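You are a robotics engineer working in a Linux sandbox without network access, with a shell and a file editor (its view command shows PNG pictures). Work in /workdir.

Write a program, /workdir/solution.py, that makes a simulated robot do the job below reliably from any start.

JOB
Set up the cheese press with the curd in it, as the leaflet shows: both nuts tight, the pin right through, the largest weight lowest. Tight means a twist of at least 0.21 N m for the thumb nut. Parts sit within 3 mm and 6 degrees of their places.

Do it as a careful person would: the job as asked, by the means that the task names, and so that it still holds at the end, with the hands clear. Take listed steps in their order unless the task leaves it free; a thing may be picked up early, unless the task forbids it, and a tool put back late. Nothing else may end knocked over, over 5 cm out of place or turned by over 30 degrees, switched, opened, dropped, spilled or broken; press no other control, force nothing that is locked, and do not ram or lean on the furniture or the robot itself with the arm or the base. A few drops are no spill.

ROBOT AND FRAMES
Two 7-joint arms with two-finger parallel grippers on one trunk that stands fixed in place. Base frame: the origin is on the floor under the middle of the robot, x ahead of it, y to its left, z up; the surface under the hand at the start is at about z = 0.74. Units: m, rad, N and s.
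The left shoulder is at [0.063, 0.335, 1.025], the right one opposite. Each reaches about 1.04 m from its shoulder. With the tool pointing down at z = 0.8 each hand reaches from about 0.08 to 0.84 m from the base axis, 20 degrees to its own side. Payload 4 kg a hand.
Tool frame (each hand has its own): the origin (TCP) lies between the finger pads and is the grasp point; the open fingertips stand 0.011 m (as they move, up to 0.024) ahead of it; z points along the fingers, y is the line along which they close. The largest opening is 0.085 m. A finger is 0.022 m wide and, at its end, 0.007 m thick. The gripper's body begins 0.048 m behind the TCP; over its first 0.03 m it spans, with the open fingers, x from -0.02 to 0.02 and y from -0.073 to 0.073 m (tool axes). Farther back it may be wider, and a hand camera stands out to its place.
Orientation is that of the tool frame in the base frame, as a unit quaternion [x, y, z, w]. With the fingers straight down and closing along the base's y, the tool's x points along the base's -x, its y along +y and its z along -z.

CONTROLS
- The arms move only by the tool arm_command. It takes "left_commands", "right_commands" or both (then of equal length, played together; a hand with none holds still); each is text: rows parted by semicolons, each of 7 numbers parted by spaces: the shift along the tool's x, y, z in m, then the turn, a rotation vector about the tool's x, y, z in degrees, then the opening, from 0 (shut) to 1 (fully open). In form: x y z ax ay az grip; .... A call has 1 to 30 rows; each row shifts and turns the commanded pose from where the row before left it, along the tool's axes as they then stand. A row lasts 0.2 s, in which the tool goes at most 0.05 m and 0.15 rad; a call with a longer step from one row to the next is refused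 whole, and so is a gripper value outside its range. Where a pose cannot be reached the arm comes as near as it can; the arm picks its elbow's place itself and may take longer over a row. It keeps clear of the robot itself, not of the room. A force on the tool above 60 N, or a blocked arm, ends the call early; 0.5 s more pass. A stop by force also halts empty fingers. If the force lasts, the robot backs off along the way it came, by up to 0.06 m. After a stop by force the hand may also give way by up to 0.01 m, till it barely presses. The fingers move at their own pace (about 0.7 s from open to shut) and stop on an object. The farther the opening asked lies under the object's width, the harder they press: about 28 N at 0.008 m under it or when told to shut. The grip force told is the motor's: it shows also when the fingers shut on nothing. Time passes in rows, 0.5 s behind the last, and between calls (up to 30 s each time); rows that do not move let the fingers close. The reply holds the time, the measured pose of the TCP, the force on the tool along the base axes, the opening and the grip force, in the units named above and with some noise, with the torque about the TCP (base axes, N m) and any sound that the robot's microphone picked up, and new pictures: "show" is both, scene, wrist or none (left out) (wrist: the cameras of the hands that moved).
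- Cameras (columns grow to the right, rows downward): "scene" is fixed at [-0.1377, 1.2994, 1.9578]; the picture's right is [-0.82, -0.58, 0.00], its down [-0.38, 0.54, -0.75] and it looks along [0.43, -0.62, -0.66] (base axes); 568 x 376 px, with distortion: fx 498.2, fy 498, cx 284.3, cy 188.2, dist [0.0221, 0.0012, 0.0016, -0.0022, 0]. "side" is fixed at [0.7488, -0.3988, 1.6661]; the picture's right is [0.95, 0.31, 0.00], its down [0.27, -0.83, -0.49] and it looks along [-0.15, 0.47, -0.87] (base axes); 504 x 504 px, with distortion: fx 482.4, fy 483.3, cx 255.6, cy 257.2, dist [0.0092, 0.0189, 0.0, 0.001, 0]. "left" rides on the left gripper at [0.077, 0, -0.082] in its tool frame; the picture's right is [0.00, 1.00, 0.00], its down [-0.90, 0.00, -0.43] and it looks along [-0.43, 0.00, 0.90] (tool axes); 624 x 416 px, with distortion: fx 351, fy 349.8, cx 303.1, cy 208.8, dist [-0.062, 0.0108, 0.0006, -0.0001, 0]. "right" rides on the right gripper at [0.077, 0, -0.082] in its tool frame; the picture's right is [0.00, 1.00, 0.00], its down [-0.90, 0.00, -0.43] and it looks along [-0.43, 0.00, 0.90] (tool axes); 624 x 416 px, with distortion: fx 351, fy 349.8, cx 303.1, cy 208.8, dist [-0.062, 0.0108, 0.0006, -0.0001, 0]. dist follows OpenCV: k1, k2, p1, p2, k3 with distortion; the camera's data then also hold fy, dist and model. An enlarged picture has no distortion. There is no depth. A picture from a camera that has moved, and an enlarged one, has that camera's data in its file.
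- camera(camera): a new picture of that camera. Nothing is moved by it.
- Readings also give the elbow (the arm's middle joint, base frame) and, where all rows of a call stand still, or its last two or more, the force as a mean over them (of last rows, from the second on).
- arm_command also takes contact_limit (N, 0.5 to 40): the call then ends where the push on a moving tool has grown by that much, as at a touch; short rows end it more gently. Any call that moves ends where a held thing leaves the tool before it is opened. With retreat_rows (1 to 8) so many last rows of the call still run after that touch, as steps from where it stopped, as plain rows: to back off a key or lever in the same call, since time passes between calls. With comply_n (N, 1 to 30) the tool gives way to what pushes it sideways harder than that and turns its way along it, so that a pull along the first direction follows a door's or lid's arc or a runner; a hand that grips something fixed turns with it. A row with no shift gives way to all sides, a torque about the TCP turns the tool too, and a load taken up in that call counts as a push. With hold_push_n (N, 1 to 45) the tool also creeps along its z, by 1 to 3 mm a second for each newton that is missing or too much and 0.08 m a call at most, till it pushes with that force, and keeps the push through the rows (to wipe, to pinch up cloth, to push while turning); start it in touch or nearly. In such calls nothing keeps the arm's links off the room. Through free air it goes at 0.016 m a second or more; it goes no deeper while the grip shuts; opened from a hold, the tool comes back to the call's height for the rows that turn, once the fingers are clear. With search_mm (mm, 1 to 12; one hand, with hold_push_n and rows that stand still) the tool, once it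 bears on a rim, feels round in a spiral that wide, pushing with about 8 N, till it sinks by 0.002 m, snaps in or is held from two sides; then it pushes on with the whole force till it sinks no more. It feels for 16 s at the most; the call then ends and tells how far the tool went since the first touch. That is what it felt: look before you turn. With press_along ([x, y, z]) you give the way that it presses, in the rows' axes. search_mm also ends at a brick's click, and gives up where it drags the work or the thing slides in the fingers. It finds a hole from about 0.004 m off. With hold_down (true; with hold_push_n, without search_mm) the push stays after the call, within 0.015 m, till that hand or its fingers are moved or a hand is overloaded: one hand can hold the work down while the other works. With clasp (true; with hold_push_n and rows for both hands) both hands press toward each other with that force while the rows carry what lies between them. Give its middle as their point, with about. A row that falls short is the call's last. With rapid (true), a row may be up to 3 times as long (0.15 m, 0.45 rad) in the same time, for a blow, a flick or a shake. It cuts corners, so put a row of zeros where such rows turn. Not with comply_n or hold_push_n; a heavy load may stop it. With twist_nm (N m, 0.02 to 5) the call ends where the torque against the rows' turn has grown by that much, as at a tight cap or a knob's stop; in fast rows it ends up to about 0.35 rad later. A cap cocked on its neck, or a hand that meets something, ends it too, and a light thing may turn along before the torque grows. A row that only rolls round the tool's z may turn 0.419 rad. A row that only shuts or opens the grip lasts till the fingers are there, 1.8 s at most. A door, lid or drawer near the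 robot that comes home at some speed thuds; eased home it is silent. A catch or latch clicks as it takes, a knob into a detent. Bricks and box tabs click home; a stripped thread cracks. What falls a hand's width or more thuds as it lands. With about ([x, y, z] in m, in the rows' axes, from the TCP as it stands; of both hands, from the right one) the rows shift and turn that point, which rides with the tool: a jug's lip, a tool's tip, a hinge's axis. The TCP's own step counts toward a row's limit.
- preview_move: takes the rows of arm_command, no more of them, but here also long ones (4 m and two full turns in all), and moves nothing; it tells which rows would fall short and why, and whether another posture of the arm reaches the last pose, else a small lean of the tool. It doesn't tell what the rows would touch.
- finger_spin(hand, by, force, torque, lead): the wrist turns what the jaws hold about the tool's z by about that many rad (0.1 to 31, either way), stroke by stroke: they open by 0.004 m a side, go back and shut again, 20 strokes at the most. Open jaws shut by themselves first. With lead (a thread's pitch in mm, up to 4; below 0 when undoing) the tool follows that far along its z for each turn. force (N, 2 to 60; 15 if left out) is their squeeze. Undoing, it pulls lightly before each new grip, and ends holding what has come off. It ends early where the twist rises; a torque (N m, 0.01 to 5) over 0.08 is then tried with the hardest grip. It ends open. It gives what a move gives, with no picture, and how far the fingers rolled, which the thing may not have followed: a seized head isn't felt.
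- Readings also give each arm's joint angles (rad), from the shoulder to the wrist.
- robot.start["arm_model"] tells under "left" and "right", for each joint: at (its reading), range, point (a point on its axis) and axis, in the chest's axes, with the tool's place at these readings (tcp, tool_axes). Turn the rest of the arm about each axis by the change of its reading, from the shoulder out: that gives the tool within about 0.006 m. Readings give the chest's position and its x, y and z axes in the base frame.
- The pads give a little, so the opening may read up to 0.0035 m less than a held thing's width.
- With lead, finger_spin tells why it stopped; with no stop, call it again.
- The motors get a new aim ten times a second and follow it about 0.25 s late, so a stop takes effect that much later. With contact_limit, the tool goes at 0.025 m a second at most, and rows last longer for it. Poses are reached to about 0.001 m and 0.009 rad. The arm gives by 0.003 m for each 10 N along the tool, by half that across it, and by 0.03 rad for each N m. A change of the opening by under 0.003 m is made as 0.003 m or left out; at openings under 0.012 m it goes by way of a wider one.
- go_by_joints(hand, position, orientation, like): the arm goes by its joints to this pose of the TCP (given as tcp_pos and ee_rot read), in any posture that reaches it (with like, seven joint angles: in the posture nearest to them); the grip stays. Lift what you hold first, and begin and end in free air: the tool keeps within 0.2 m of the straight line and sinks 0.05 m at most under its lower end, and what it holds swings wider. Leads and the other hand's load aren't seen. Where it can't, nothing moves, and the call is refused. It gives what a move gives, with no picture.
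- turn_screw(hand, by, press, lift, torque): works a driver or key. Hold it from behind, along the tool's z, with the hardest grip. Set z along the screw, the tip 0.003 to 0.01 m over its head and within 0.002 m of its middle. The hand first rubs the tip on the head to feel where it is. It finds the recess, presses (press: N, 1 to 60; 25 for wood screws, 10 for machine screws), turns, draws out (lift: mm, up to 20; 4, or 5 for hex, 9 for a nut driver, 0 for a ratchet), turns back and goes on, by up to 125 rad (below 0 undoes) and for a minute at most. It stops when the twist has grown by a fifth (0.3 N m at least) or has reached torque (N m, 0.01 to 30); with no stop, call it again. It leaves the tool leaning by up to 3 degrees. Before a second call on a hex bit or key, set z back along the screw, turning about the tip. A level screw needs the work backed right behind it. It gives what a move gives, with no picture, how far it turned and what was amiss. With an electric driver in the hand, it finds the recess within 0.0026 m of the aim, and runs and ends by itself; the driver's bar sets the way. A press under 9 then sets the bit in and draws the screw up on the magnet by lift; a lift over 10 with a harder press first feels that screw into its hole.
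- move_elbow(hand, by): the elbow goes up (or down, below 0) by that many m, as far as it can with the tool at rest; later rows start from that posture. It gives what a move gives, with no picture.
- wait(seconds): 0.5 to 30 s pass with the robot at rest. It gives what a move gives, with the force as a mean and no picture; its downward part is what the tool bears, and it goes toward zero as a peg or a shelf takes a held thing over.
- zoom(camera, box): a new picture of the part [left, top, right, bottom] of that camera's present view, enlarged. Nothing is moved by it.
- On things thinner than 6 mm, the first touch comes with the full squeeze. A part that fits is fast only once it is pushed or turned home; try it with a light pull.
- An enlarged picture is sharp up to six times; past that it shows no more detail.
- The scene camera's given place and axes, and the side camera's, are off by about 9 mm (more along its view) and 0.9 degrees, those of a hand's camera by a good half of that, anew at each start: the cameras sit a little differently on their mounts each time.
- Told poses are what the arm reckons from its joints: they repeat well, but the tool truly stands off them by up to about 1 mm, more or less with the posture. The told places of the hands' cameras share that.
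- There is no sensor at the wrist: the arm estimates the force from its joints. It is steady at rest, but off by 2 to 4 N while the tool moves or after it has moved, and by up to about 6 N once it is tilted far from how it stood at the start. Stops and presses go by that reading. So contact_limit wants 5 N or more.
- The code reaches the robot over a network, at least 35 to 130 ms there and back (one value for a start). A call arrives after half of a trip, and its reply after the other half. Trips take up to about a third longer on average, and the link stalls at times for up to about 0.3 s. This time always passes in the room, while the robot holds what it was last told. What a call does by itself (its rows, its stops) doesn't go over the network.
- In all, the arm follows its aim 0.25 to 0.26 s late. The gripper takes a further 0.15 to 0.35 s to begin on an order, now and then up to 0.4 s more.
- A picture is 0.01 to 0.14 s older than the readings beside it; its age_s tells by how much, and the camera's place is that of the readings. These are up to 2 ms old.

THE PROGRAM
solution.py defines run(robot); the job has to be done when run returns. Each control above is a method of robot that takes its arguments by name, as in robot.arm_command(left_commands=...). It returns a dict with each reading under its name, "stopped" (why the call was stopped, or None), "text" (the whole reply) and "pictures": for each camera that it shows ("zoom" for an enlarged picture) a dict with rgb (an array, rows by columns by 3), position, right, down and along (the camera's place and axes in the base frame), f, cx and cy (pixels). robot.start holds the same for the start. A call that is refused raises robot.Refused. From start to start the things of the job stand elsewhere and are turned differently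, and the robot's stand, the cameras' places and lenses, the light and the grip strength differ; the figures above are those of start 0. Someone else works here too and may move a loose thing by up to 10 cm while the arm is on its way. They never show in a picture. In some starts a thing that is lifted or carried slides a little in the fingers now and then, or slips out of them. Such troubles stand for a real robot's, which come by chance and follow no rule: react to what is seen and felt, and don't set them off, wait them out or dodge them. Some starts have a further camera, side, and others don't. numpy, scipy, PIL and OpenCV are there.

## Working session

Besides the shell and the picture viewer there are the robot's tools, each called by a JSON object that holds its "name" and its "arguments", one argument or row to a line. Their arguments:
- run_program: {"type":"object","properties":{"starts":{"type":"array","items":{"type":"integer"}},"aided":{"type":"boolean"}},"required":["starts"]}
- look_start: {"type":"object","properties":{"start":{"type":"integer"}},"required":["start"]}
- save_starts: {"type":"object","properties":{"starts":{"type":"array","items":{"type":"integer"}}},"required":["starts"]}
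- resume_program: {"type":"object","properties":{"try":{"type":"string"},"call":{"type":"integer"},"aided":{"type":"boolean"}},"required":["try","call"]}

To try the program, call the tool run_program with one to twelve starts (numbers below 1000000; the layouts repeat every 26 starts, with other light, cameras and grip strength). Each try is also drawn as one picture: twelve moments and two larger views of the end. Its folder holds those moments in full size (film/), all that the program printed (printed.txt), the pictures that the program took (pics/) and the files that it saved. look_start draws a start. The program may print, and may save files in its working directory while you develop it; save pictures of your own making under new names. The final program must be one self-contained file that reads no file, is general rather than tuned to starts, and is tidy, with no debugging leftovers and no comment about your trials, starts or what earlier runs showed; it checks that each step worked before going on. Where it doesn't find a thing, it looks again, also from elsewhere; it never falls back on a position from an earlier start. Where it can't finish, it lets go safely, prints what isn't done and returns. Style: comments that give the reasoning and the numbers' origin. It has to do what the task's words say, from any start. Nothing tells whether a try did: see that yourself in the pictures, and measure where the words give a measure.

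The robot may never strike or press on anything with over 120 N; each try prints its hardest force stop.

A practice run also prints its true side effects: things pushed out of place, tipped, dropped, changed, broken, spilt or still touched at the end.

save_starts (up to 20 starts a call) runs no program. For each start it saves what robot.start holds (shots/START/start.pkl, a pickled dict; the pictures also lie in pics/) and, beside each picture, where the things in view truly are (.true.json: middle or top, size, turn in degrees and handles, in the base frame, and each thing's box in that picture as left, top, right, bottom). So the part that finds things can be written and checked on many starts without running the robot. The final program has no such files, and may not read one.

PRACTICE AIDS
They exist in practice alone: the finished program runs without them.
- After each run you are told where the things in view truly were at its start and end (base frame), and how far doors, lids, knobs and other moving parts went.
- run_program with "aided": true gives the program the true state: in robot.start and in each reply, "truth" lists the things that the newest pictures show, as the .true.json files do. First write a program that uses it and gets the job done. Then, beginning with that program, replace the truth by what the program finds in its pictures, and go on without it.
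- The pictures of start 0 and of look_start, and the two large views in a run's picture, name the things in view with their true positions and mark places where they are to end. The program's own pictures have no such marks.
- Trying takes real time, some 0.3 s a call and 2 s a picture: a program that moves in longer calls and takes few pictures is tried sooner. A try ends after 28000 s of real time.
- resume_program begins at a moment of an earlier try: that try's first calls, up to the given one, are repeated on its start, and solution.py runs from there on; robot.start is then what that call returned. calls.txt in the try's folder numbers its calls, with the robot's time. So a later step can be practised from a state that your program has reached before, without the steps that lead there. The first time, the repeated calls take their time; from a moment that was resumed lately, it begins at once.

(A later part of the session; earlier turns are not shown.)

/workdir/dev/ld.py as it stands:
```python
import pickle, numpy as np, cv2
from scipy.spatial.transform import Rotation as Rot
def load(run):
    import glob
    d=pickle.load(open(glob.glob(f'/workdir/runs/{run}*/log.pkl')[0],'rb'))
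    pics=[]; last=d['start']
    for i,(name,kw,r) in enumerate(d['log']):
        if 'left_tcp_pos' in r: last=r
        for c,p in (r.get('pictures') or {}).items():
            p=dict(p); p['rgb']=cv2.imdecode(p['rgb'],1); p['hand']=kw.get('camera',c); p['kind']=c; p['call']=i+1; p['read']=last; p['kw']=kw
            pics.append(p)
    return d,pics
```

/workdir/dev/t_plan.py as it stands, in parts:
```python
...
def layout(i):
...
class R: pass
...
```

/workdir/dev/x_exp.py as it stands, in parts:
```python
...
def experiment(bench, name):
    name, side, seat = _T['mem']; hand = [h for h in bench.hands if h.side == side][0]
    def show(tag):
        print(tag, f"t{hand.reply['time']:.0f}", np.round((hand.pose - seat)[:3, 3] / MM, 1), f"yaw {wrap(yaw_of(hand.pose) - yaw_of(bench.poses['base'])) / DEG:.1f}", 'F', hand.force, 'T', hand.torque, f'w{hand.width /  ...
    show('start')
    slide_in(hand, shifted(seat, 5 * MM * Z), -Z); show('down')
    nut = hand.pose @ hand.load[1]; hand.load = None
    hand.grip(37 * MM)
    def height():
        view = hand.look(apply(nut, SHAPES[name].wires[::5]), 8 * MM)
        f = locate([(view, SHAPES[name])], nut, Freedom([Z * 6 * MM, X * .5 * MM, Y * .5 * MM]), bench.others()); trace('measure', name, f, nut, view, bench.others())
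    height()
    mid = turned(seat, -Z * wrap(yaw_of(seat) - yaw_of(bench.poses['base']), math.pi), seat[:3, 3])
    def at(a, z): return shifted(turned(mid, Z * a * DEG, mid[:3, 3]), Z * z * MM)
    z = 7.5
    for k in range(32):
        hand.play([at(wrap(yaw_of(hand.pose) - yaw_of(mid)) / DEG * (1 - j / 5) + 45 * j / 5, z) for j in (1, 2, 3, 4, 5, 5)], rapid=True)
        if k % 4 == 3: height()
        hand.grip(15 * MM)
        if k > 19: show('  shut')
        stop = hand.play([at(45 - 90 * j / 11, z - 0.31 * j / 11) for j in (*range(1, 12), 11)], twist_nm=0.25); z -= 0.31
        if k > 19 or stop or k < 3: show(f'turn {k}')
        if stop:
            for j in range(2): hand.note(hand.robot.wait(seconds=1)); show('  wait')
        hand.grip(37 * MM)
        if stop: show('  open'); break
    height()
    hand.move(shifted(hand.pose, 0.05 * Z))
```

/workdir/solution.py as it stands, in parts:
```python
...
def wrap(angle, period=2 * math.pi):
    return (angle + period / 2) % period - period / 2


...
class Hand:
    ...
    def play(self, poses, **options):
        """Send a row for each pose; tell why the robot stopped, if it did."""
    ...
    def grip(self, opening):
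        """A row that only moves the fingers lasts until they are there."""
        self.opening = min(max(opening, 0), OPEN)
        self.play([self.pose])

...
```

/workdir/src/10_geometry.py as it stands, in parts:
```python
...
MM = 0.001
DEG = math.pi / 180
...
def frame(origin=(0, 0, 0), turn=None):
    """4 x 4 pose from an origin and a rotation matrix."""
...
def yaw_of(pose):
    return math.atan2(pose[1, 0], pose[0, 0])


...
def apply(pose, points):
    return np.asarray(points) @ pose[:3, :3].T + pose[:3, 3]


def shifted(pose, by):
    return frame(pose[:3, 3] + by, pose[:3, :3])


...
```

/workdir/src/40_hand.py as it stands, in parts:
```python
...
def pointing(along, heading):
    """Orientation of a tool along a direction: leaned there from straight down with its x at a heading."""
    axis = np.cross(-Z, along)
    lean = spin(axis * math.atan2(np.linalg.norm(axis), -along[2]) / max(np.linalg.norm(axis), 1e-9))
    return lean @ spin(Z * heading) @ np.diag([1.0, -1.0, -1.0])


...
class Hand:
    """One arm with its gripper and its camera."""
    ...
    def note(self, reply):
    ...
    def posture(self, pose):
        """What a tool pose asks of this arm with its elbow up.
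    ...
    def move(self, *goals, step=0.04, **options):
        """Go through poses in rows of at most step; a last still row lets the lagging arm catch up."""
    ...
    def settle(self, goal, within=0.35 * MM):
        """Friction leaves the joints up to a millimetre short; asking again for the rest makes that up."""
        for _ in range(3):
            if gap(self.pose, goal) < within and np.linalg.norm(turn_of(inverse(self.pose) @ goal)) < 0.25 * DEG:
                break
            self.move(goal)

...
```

{"name": "resume_program", "arguments": {
  "try": "024_start19",
  "call": 155
}}

```text
start 19: the program ran to its end; ended at 408 s after 83 calls; force stops 0; side effects: none; picture: runs/026_start19/film.png
truly, at the start (base frame, m): cheese press base middle [0.591, 0.068, 0.812], turned -89.0 degrees; whey dish middle [0.43, 0.298, 0.749], turned -109.0 degrees; cheese mould middle [0.508, 0.432, 0.769], turned -152.0 degrees; round of curd middle [0.646, 0.33, 0.766], turned -88.0 degrees; wooden follower middle [0.725, 0.497, 0.754], turned 39.0 degrees; head rail middle [0.421, 0.078, 0.772], turned -86.0 degrees; press plunger middle [0.722, 0.068, 0.771], turned 133.0 degrees; press arm middle [0.48, 0.047, 0.769], turned -90.0 degrees; pivot pin middle [0.723, -0.26, 0.747], turned 88.0 degrees; large iron weight middle [0.594, -0.369, 0.746], turned -68.0 degrees; middle iron weight middle [0.558, -0.239, 0.746], turned -150.0 degrees; small iron weight middle [0.469, -0.288, 0.746], turned 111.0 degrees; thumb nut middle [0.359, 0.079, 0.747], turned -35.0 degrees; thumb nut middle [0.571, -0.131, 0.747], turned -126.0 degrees; curd saucer middle [0.646, 0.33, 0.747], turned -88.0 degrees; pin holder middle [0.652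, -0.21, 0.753], turned -90.0 degrees
truly, at the end (base frame, m): cheese press base middle [0.591, 0.069, 0.812], turned -89.0 degrees; whey dish middle [0.591, 0.088, 0.764], turned -123.0 degrees; cheese mould middle [0.592, 0.088, 0.788], turned 164.0 degrees; round of curd middle [0.592, 0.088, 0.785], turned -114.0 degrees; wooden follower middle [0.592, 0.088, 0.82], turned -5.0 degrees; head rail middle [0.59, 0.116, 0.887], turned -89.0 degrees; press plunger middle [0.722, 0.068, 0.771], turned 133.0 degrees; press arm middle [0.48, 0.047, 0.769], turned -90.0 degrees; pivot pin middle [0.723, -0.26, 0.747], turned 88.0 degrees; large iron weight middle [0.594, -0.369, 0.746], turned -68.0 degrees; middle iron weight middle [0.558, -0.239, 0.746], turned -150.0 degrees; small iron weight middle [0.469, -0.288, 0.746], turned 111.0 degrees; thumb nut middle [0.359, 0.079, 0.747], turned -35.0 degrees; thumb nut middle [0.59, 0.153, 0.878], turned 95.0 degrees; curd saucer middle [0.646, 0.33, 0.747], turned -88.0 degrees; leaflet middle [0.874, 0.086, 0.873], turned -93.0 degrees
start t251 [ 0.2  0.1 19.5] yaw 29.8 F [-0.2 -0.1  0.5] T [-0.01 -0.06  0.14] w27.7 22  
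down t253 [-0.4 -0.2  7.1] yaw 30.3 F [ 0.1 -1.4  2.1] T [0.11 0.   0.27] w27.7 22 stopped in row 8 (left hand): the force on the tool changed by as much as was asked; the commanded pose now lies on the row's line, as far along as the tool got 
#158 measure first nut: 0.85 306 [-0.1 0.1 0.1] [0.0 0.0 0.0] z 136.2 tilt 0.1
turn 0 t260 [-0.  -0.9  7.2] yaw -44.9 F [-0.5 -3.9  1.5] T [0.03 0.01 0.06] w28.1 21  
turn 1 t267 [-0.2 -0.6  7.3] yaw -45.4 F [ 0.1 -4.6  1. ] T [0.18 0.05 0.15] w28.1 22  
turn 2 t276 [-0.  -0.3  6.4] yaw -45.3 F [ 1.3 -1.2 -1.5] T [ 0.08  0.1  -0.04] w28.1 21  
#172 measure first nut: 0.81 305 [-0.2 0.7 -0.2] [0.0 0.0 0.0] z 135.9 tilt 0.1
#189 measure first nut: 0.82 305 [0.1 0.9 -1.4] [0.0 0.0 0.0] z 134.7 tilt 0.1
#206 measure first nut: 0.82 304 [-0.2 0.8 -2.7] [0.0 0.0 0.0] z 133.4 tilt 0.1
#223 measure first nut: 0.47 304 [0.7 0.9 -3.9] [0.0 0.0 0.0] z 132.2 tilt 0.1
turn 17 t403 [-0.1  0.3  2.3] yaw -34.1 F [ 0.7 -0.6  0.4] T [0.24 0.1  0.08] w27.7 22 stopped in row 11 (left hand): the torque grew by the amount asked; the commanded pose is now the measured one 
  wait t404 [-0.1  0.3  2.3] yaw -34.1 F [ 0.8 -0.8 -0.2] T [0.24 0.06 0.1 ] w27.7 22  
  wait t406 [-0.1  0.3  2.3] yaw -34.1 F [ 0.8 -0.8 -0.2] T [0.23 0.05 0.11] w27.7 22  
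  open t407 [-0.1  0.3  2.3] yaw -34.1 F [ 0.9 -0.9 -0.2] T [0.23 0.06 0.11] w36.7 0  
#237 measure first nut: 0.76 305 [-0.0 0.8 -4.2] [0.0 0.0 0.0] z 131.9 tilt 0.1
```

```bash
cd /workdir
cat > dev/t_stud.py <<'E'
exec(open('/workdir/dev/t_plan.py').read().split("if __name__")[0])
for i in range(26):
    r=R(); r.start=pickle.load(open(f'/workdir/shots/{i}/start.pkl','rb')); H=[Hand(r,s) for s in ('left','right')]
    W=layout(i); o=f'{i:2d} yaw {yaw_of(W["base"])/DEG:5.0f}'
    for x in (-64,64):
        p=apply(W['base'],np.array([x,0,131.4+8+23.6])*MM)
        o+=' | '+' '.join(f"{h.posture(frame(p,pointing(-Z,0))).stretch*1000:.0f}" for h in H)
    print(o)
E
python dev/t_stud.py
python - <<'P'
s=open('/workdir/dev/x_exp.py').read()
a=s.index('    z = 7.5')
s=s[:a]+'''    hand.move(at(45, 7.2)); hand.settle(at(45, 7.2)); show('ready')
    for by in (1.0, 1.5, 3.0, 12, 31, 3):
        hand.note(hand.robot.finger_spin(hand=side, by=by, force=20, torque=0.3, lead=1.25)); show(f'spin {by}')
        hand.opening = 37 * MM
        height()
        hand.move(shifted(at(45, 0), (hand.pose - seat)[2, 3] * Z))
    hand.move(shifted(hand.pose, 0.05 * Z))
'''
open('/workdir/dev/x_exp.py','w').write(s)
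P
dev/b
```

```text
 0 yaw   -66 | 682 886 | 755 857
 1 yaw   -89 | 701 784 | 756 725
 2 yaw   -92 | 689 796 | 734 728
 3 yaw  -103 | 718 877 | 726 785
 4 yaw   -85 | 640 820 | 688 753
 5 yaw   -86 | 657 745 | 720 688
 6 yaw   -92 | 668 827 | 704 751
 7 yaw    90 | 773 732 | 719 791
 8 yaw   -90 | 721 883 | 755 813
 9 yaw   -81 | 650 841 | 702 781
10 yaw   -83 | 713 868 | 764 813
11 yaw   -90 | 657 699 | 722 640
12 yaw   -94 | 673 780 | 716 707
13 yaw   -89 | 720 884 | 756 816
14 yaw   -94 | 624 812 | 654 728
15 yaw   -82 | 595 741 | 660 681
16 yaw   -88 | 634 680 | 704 622
17 yaw   -82 | 747 771 | 821 737
18 yaw   -92 | 645 671 | 711 609
19 yaw   -89 | 589 741 | 641 666
20 yaw   -85 | 717 852 | 768 795
21 yaw   -98 | 712 871 | 731 787
22 yaw   -62 | 663 822 | 751 807
23 yaw   -82 | 674 704 | 753 664
24 yaw   101 | 821 760 | 745 790
25 yaw   -86 | 621 779 | 673 712
1506 solution.py
```

{"name": "resume_program", "arguments": {
  "try": "024_start19",
  "call": 155
}}

```text
start 19: the program ran to its end; ended at 443 s after 26 calls; force stops 0; side effects: none; picture: runs/027_start19/film.png
truly, at the start (base frame, m): cheese press base middle [0.591, 0.068, 0.812], turned -89.0 degrees; whey dish middle [0.43, 0.298, 0.749], turned -109.0 degrees; cheese mould middle [0.508, 0.432, 0.769], turned -152.0 degrees; round of curd middle [0.646, 0.33, 0.766], turned -88.0 degrees; wooden follower middle [0.725, 0.497, 0.754], turned 39.0 degrees; head rail middle [0.421, 0.078, 0.772], turned -86.0 degrees; press plunger middle [0.722, 0.068, 0.771], turned 133.0 degrees; press arm middle [0.48, 0.047, 0.769], turned -90.0 degrees; pivot pin middle [0.723, -0.26, 0.747], turned 88.0 degrees; large iron weight middle [0.594, -0.369, 0.746], turned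 -68.0 degrees; middle iron weight middle [0.558, -0.239, 0.746], turned -150.0 degrees; small iron weight middle [0.469, -0.288, 0.746], turned 111.0 degrees; thumb nut middle [0.359, 0.079, 0.747], turned -35.0 degrees; thumb nut middle [0.571, -0.131, 0.747], turned -126.0 degrees; curd saucer middle [0.646, 0.33, 0.747], turned -88.0 degrees; pin holder middle [0.652, -0.21, 0.753], turned -90.0 degrees
truly, at the end (base frame, m): cheese press base middle [0.591, 0.068, 0.812], turned -89.0 degrees; whey dish middle [0.591, 0.087, 0.764], turned -123.0 degrees; cheese mould middle [0.591, 0.087, 0.788], turned 164.0 degrees; round of curd middle [0.592, 0.088, 0.785], turned -114.0 degrees; wooden follower middle [0.592, 0.088, 0.82], turned -5.0 degrees; head rail middle [0.59, 0.115, 0.887], turned -89.0 degrees; press plunger middle [0.722, 0.068, 0.771], turned 133.0 degrees; press arm middle [0.48, 0.047, 0.769], turned -90.0 degrees; pivot pin middle [0.723, -0.26, 0.747], turned 88.0 degrees; large iron weight middle [0.594, -0.369, 0.746], turned -68.0 degrees; middle iron weight middle [0.558, -0.239, 0.746], turned -150.0 degrees; small iron weight middle [0.469, -0.288, 0.746], turned 111.0 degrees; thumb nut middle [0.359, 0.079, 0.747], turned -35.0 degrees; thumb nut middle [0.59, 0.152, 0.876], turned 7.0 degrees; curd saucer middle [0.646, 0.33, 0.747], turned -88.0 degrees; leaflet middle [0.874, 0.086, 0.873], turned -93.0 degrees
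start t251 [ 0.2  0.1 19.5] yaw 29.8 F [-0.2 -0.1  0.5] T [-0.01 -0.06  0.14] w27.7 22  
down t253 [-0.4 -0.2  7.1] yaw 30.3 F [ 0.1 -1.4  2.1] T [0.11 0.   0.27] w27.7 22 stopped in row 8 (left hand): the force on the tool changed by as much as was asked; the commanded pose now lies on the row's line, as far along as the tool got 
#158 measure first nut: 0.85 306 [-0.1 0.1 0.1] [0.0 0.0 0.0] z 136.2 tilt 0.1
ready t259 [-0.2 -0.3  7.1] yaw 45.0 F [-0.2 -0.5  0.6] T [-0.04  0.03  0.04] w36.3 0  
spin 1.0 t265 [ 0.1 -0.4  7. ] yaw -12.0 F [ 0.4 -0.3  1.9] T [0.   0.05 0.12] w42.1 0  ['fingers rolled: 0.995', 'strokes: 1']
#164 measure first nut: 0.80 304 [0.2 0.1 0.2] [0.0 0.0 0.0] z 136.3 tilt 0.1
spin 1.5 t275 [ 0.4 -0.1  6.9] yaw -40.9 F [-0.7  0.5  1.1] T [-0.13 -0.11  0.11] w41.0 0  ['fingers rolled: 1.501', 'strokes: 2']
#167 measure first nut: 0.81 305 [0.5 0.3 -0.2] [0.0 0.0 0.0] z 135.9 tilt 0.1
spin 3.0 t296 [ 0.2 -0.8  6.1] yaw -7.0 F [0.8 0.7 1.8] T [-0.13  0.18  0.12] w41.0 0  ['fingers rolled: 3.002', 'strokes: 3']
#170 measure first nut: 0.83 305 [0.4 0.2 -0.6] [0.0 0.0 0.0] z 135.5 tilt 0.1
spin 12 t348 [-0.3 -1.   4. ] yaw -102.8 F [ 0.2 -1.   0.8] T [0.05 0.04 0.02] w41.3 0  ['fingers rolled: 12.008', 'strokes: 5']
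#173 measure first nut: 0.80 305 [0.2 -0.7 -3.3] [0.0 0.0 0.0] z 132.8 tilt 0.1
spin 31 t415 [-0.4 -1.2  3.1] yaw -115.3 F [ 0.5 -0.8  1.2] T [0.11 0.02 0.09] w41.3 0  ['fingers rolled: 15.359', 'strokes: 6']
#176 measure first nut: 0.84 291 [-0.1 -0.6 -6.3] [0.0 0.0 0.0] z 129.8 tilt 0.1
spin 3 t439 [ 0.2 -0.7  3.8] yaw -7.2 F [ 0.7 -0.5  1. ] T [-0.19 -0.01  0.1 ] w42.5 0  ['fingers rolled: 3.002', 'strokes: 3']
#179 measure first nut: 0.81 295 [0.2 0.3 -6.5] [0.0 0.0 0.0] z 129.6 tilt 0.1
```

```bash
cd /workdir; python - <<'P'
import sys; sys.path.insert(0,'dev')
from ld import *
d,p=load('027')
for n,kw,r in d['log']:
    if n=='finger_spin': print([l for l in r['text'].split('\n') if not l.startswith(('right','chest','left_'))])
P
tail -4 runs/027_start19/calls.txt
python - <<'P'
s=open('/workdir/dev/x_exp.py').read()
a=s.index("    show('start')"); b=s.index('    def height'); c=s.index('    height()\n    mid'); e=s.index("    hand.move(at(45, 7.2))")
s=s[:a]+'''    nut = seat @ hand.load[1]; hand.load = None; hand.opening = 37 * MM
'''+s[b:c]+s[c+13:e]+'''    for k in range(5):
        hand.move(at(45, 0.3)); hand.settle(at(45, 0.3)); height()
        hand.grip(15 * MM); show('shut')
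        o = []
        for j in range(1, 16):
            hand.play([at(45 - 6 * j, 0.3)] * 2)
            o.append(f"{wrap(yaw_of(hand.pose) - yaw_of(mid)) / DEG:.0f}:{hand.torque[2]:.2f}/{hand.width / MM:.1f}" + ('S' if 'sound' in hand.reply['text'] or 'heard' in hand.reply['text'] else ''))
            if hand.torque[2] > 0.75: break
        print(' '.join(o)); show('end')
        big = hand.torque[2] > 0.75
        hand.grip(37 * MM); show('open')
        if big: break
    height()
    hand.move(shifted(hand.pose, 0.05 * Z))
'''
open('/workdir/dev/x_exp.py','w').write(s)
P
dev/b; sed -n '/def experiment/,$p' solution.py
```

```text
['time: 265.0', 'fingers rolled: 0.995', 'strokes: 1']
['time: 275.0', 'fingers rolled: 1.501', 'strokes: 2']
['time: 296.1', 'fingers rolled: 3.002', 'strokes: 3']
['time: 348.1', 'fingers rolled: 12.008', 'strokes: 5']
['time: 415.3', 'fingers rolled: 15.359', 'strokes: 6']
['time: 439.4', 'fingers rolled: 3.002', 'strokes: 3']
178 439.4 s finger_spin
179 439.5 s zoom
180 441.8 s arm_command
181 442.9 s arm_command
1509 solution.py
def experiment(bench, name):
    name, side, seat = _T['mem']; hand = [h for h in bench.hands if h.side == side][0]
    def show(tag):
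        print(tag, f"t{hand.reply['time']:.0f}", np.round((hand.pose - seat)[:3, 3] / MM, 1), f"yaw {wrap(yaw_of(hand.pose) - yaw_of(bench.poses['base'])) / DEG:.1f}", 'F', hand.force, 'T', hand.torque, f'w{hand.width / MM:.1f} {hand.squeeze:.0f}', hand.reply['stopped'] or '', [l for l in hand.reply['text'].split('\n') if not l.startswith(('left', 'right', 'chest', 'time', 'stopped'))] or '')
    nut = seat @ hand.load[1]; hand.load = None; hand.opening = 37 * MM
    def height():
        view = hand.look(apply(nut, SHAPES[name].wires[::5]), 8 * MM)
        f = locate([(view, SHAPES[name])], nut, Freedom([Z * 6 * MM, X * .5 * MM, Y * .5 * MM]), bench.others()); trace('measure', name, f, nut, view, bench.others())
    mid = turned(seat, -Z * wrap(yaw_of(seat) - yaw_of(bench.poses['base']), math.pi), seat[:3, 3])
    def at(a, z): return shifted(turned(mid, Z * a * DEG, mid[:3, 3]), Z * z * MM)
    for k in range(5):
        hand.move(at(45, 0.3)); hand.settle(at(45, 0.3)); height()
        hand.grip(15 * MM); show('shut')
        o = []
        for j in range(1, 16):
            hand.play([at(45 - 6 * j, 0.3)] * 2)
            o.append(f"{wrap(yaw_of(hand.pose) - yaw_of(mid)) / DEG:.0f}:{hand.torque[2]:.2f}/{hand.width / MM:.1f}" + ('S' if 'sound' in hand.reply['text'] or 'heard' in hand.reply['text'] else ''))
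            if hand.torque[2] > 0.75: break
        print(' '.join(o)); show('end')
        big = hand.torque[2] > 0.75
        hand.grip(37 * MM); show('open')
        if big: break
    height()
    hand.move(shifted(hand.pose, 0.05 * Z))
```

{"name": "resume_program", "arguments": {
  "try": "027_start19",
  "call": 179
}}

```text
start 19: the program ran to its end; ended at 557 s after 112 calls; force stops 0; side effects: none; picture: runs/028_start19/film.png
truly, at the start (base frame, m): cheese press base middle [0.591, 0.068, 0.812], turned -89.0 degrees; whey dish middle [0.43, 0.298, 0.749], turned -109.0 degrees; cheese mould middle [0.508, 0.432, 0.769], turned -152.0 degrees; round of curd middle [0.646, 0.33, 0.766], turned -88.0 degrees; wooden follower middle [0.725, 0.497, 0.754], turned 39.0 degrees; head rail middle [0.421, 0.078, 0.772], turned -86.0 degrees; press plunger middle [0.722, 0.068, 0.771], turned 133.0 degrees; press arm middle [0.48, 0.047, 0.769], turned -90.0 degrees; pivot pin middle [0.723, -0.26, 0.747], turned 88.0 degrees; large iron weight middle [0.594, -0.369, 0.746], turned -68.0 degrees; middle iron weight middle [0.558, -0.239, 0.746], turned -150.0 degrees; small iron weight middle [0.469, -0.288, 0.746], turned 111.0 degrees; thumb nut middle [0.359, 0.079, 0.747], turned -35.0 degrees; thumb nut middle [0.571, -0.131, 0.747], turned -126.0 degrees; curd saucer middle [0.646, 0.33, 0.747], turned -88.0 degrees; pin holder middle [0.652, -0.21, 0.753], turned -90.0 degrees
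truly, at the end (base frame, m): cheese press base middle [0.561, 0.073, 0.812], turned -109.0 degrees; whey dish middle [0.568, 0.091, 0.764], turned -143.0 degrees; cheese mould middle [0.568, 0.091, 0.788], turned 145.0 degrees; round of curd middle [0.569, 0.091, 0.785], turned -133.0 degrees; wooden follower middle [0.569, 0.091, 0.82], turned -24.0 degrees; head rail middle [0.576, 0.117, 0.887], turned -108.0 degrees; press plunger middle [0.722, 0.068, 0.771], turned 133.0 degrees; press arm middle [0.461, 0.048, 0.769], turned -98.0 degrees; pivot pin middle [0.723, -0.26, 0.747], turned 88.0 degrees; large iron weight middle [0.594, -0.369, 0.746], turned -68.0 degrees; middle iron weight middle [0.558, -0.239, 0.746], turned -150.0 degrees; small iron weight middle [0.469, -0.288, 0.746], turned 111.0 degrees; thumb nut middle [0.359, 0.079, 0.747], turned -35.0 degrees; thumb nut middle [0.588, 0.152, 0.876], turned -131.0 degrees; curd saucer middle [0.646, 0.33, 0.747], turned -88.0 degrees; leaflet middle [0.874, 0.086, 0.873], turned -93.0 degrees
.7 -3:0.09/27.7 -9:0.10/27.7 -15:0.10/27.7 -21:0.06/27.7 -27:0.17/27.7 -33:0.04/27.7 -39:0.12/27.7 -45:0.12/27.7
end t460 [-0.4 -0.5  0.2] yaw -44.9 F [-1.6 -3.5 -0.6] T [0.05 0.2  0.12] w27.7 22  
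open t461 [0.7 1.5 0.3] yaw -45.0 F [ 0.5 -1.1  0. ] T [-0.02 -0.06  0.08] w36.7 0  
#182 measure first nut: 0.83 294 [-0.5 0.4 -0.2] [0.0 0.0 0.0] z 128.8 tilt 0.0
shut t469 [-0.  -0.   0.3] yaw 45.1 F [-0.7 -1.6  1. ] T [ 0.12  0.09 -0.03] w27.7 22  
39:0.09/27.7 33:0.03/27.7 26:0.09/26.9 21:0.15/26.1 15:0.29/26.1 9:0.25/26.1 3:0.40/26.1 -3:0.35/26.9 -9:0.37/27.7 -15:0.26/28.1 -21:0.05/28.1 -27:0.15/27.7 -33:0.03/27.3 -39:0.01/26.5 -44:0.38/26.1
end t484 [-0.9 -0.4  1. ] yaw -44.3 F [-1.6 -0.8  4.5] T [0.15 0.09 0.38] w26.1 22  
open t485 [-0.1  0.4 -0.3] yaw -44.8 F [ 0.5 -0.2  1.1] T [-0.06 -0.02  0.1 ] w37.1 0  
#204 measure first nut: 0.39 291 [0.6 0.8 1.3] [0.0 0.0 0.0] z 130.3 tilt 0.0
shut t493 [0.8 1.3 0.8] yaw 44.9 F [0.7 0.9 0.5] T [-0.04 -0.21  0.16] w26.1 22  
40:0.42/26.9 33:0.40/27.7 27:0.18/28.1 21:0.26/28.1 15:0.08/27.7 9:0.11/26.9 3:0.11/26.1 -2:0.43/26.5 -9:0.28/27.3 -15:0.39/27.7 -21:0.27/28.1 -27:0.16/27.7 -33:0.02/27.3 -39:0.02/26.9 -45:0.39/26.1
end t507 [-0.7 -0.1  0.6] yaw -44.7 F [-0.7 -2.4  1.3] T [0.13 0.13 0.39] w26.1 22  
open t509 [0.2 0.6 0.5] yaw -45.0 F [ 1.  -1.6  0.9] T [0.11 0.06 0.1 ] w37.1 0  
#226 measure first nut: 0.83 286 [-0.5 0.9 0.2] [0.0 0.0 0.0] z 129.2 tilt 0.0
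shut t516 [0.2 0.4 0.3] yaw 45.1 F [ 0.3 -0.1  0.6] T [-0.12  0.03  0.12] w26.1 21  
40:0.23/26.9 33:0.32/27.7 27:0.28/28.1 21:0.35/28.1 15:0.17/27.7 9:0.18/27.3 3:0.17/26.5 -2:0.33/26.5 -9:0.25/27.3 -15:0.25/27.7 -21:0.15/28.1 -27:0.29/28.1 -33:0.09/27.7 -40:-0.01/26.9 -45:0.21/26.1
end t530 [-0.8 -0.6  0.4] yaw -44.6 F [-0.6  1.1  2.4] T [-0.08  0.03  0.21] w26.1 22  
open t532 [-0.8 -0.6  0.4] yaw -45.0 F [-0.2  0.1  0.8] T [-0.07 -0.03  0.  ] w37.1 0  
#248 measure first nut: 0.85 286 [-0.6 1.0 -0.0] [0.0 0.0 0.0] z 129.0 tilt 0.0
shut t539 [-0.2  0.4  0.5] yaw 44.6 F [2.  0.3 1.1] T [0.05 0.   0.04] w26.1 22  
40:0.48/26.9 33:0.51/27.7 27:0.25/28.1 21:0.23/28.1 15:0.23/27.7 9:0.11/27.3 3:0.02/26.5 -2:0.34/26.1 -9:0.14/26.5 -15:0.22/26.5 -21:0.28/26.9 -27:0.28/27.3 -33:0.37/27.7 -39:0.37/28.1 -45:0.29/28.1
end t554 [0.4 1.1 0.5] yaw -44.9 F [ 2.  -2.2  0.9] T [ 0.24 -0.04  0.29] w28.1 21  
open t556 [-0.3  1.5 -0.5] yaw -44.9 F [ 0.3 -0.8  1.4] T [0.12 0.08 0.27] w37.1 0  
#266 measure first nut: 0.78 290 [-1.1 0.4 -0.3] [0.0 0.0 0.0] z 128.7 tilt 0.0
```

```bash
cd /workdir
ls runs/024_start2/*.jpg | tail -4; ls runs/024_start19/*.jpg | tail -12; python - <<'P'
import cv2,glob,numpy as np
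fs=sorted(glob.glob('runs/024_start2/t*_128_*.jpg'))+sorted(glob.glob('runs/024_start19/t*_129_measure*.jpg'))+sorted(glob.glob('runs/024_start19/t*_149_measure*.jpg'))+sorted(glob.glob('runs/024_start19/t*_151_*.jpg'))+sorted(glob.glob('runs/028_start19/t*_248_*.jpg'))
ims=[cv2.resize(cv2.imread(f),(520,347),interpolation=cv2.INTER_AREA) for f in fs]
cv2.imwrite('dev/v.png',np.vstack([np.hstack(ims[:3]),np.hstack(ims[3:6])]))
P
```

```text
runs/024_start2/t025_117_measure_rail.jpg
runs/024_start2/t026_119_measure_rail.jpg
runs/024_start2/t027_128_held_rail.jpg
runs/024_start2/t028_128_measure_base.jpg
runs/024_start19/t024_116_measure_follower.jpg
runs/024_start19/t025_119_measure_rail.jpg
runs/024_start19/t026_121_measure_rail.jpg
runs/024_start19/t027_129_held_rail.jpg
runs/024_start19/t028_129_measure_base.jpg
runs/024_start19/t029_131_held_rail.jpg
runs/024_start19/t030_136_measure_rail.jpg
runs/024_start19/t031_139_measure_firstnut.jpg
runs/024_start19/t032_141_measure_firstnut.jpg
runs/024_start19/t033_149_held_firstnut.jpg
runs/024_start19/t034_149_measure_base.jpg
runs/024_start19/t035_151_held_firstnut.jpg
```

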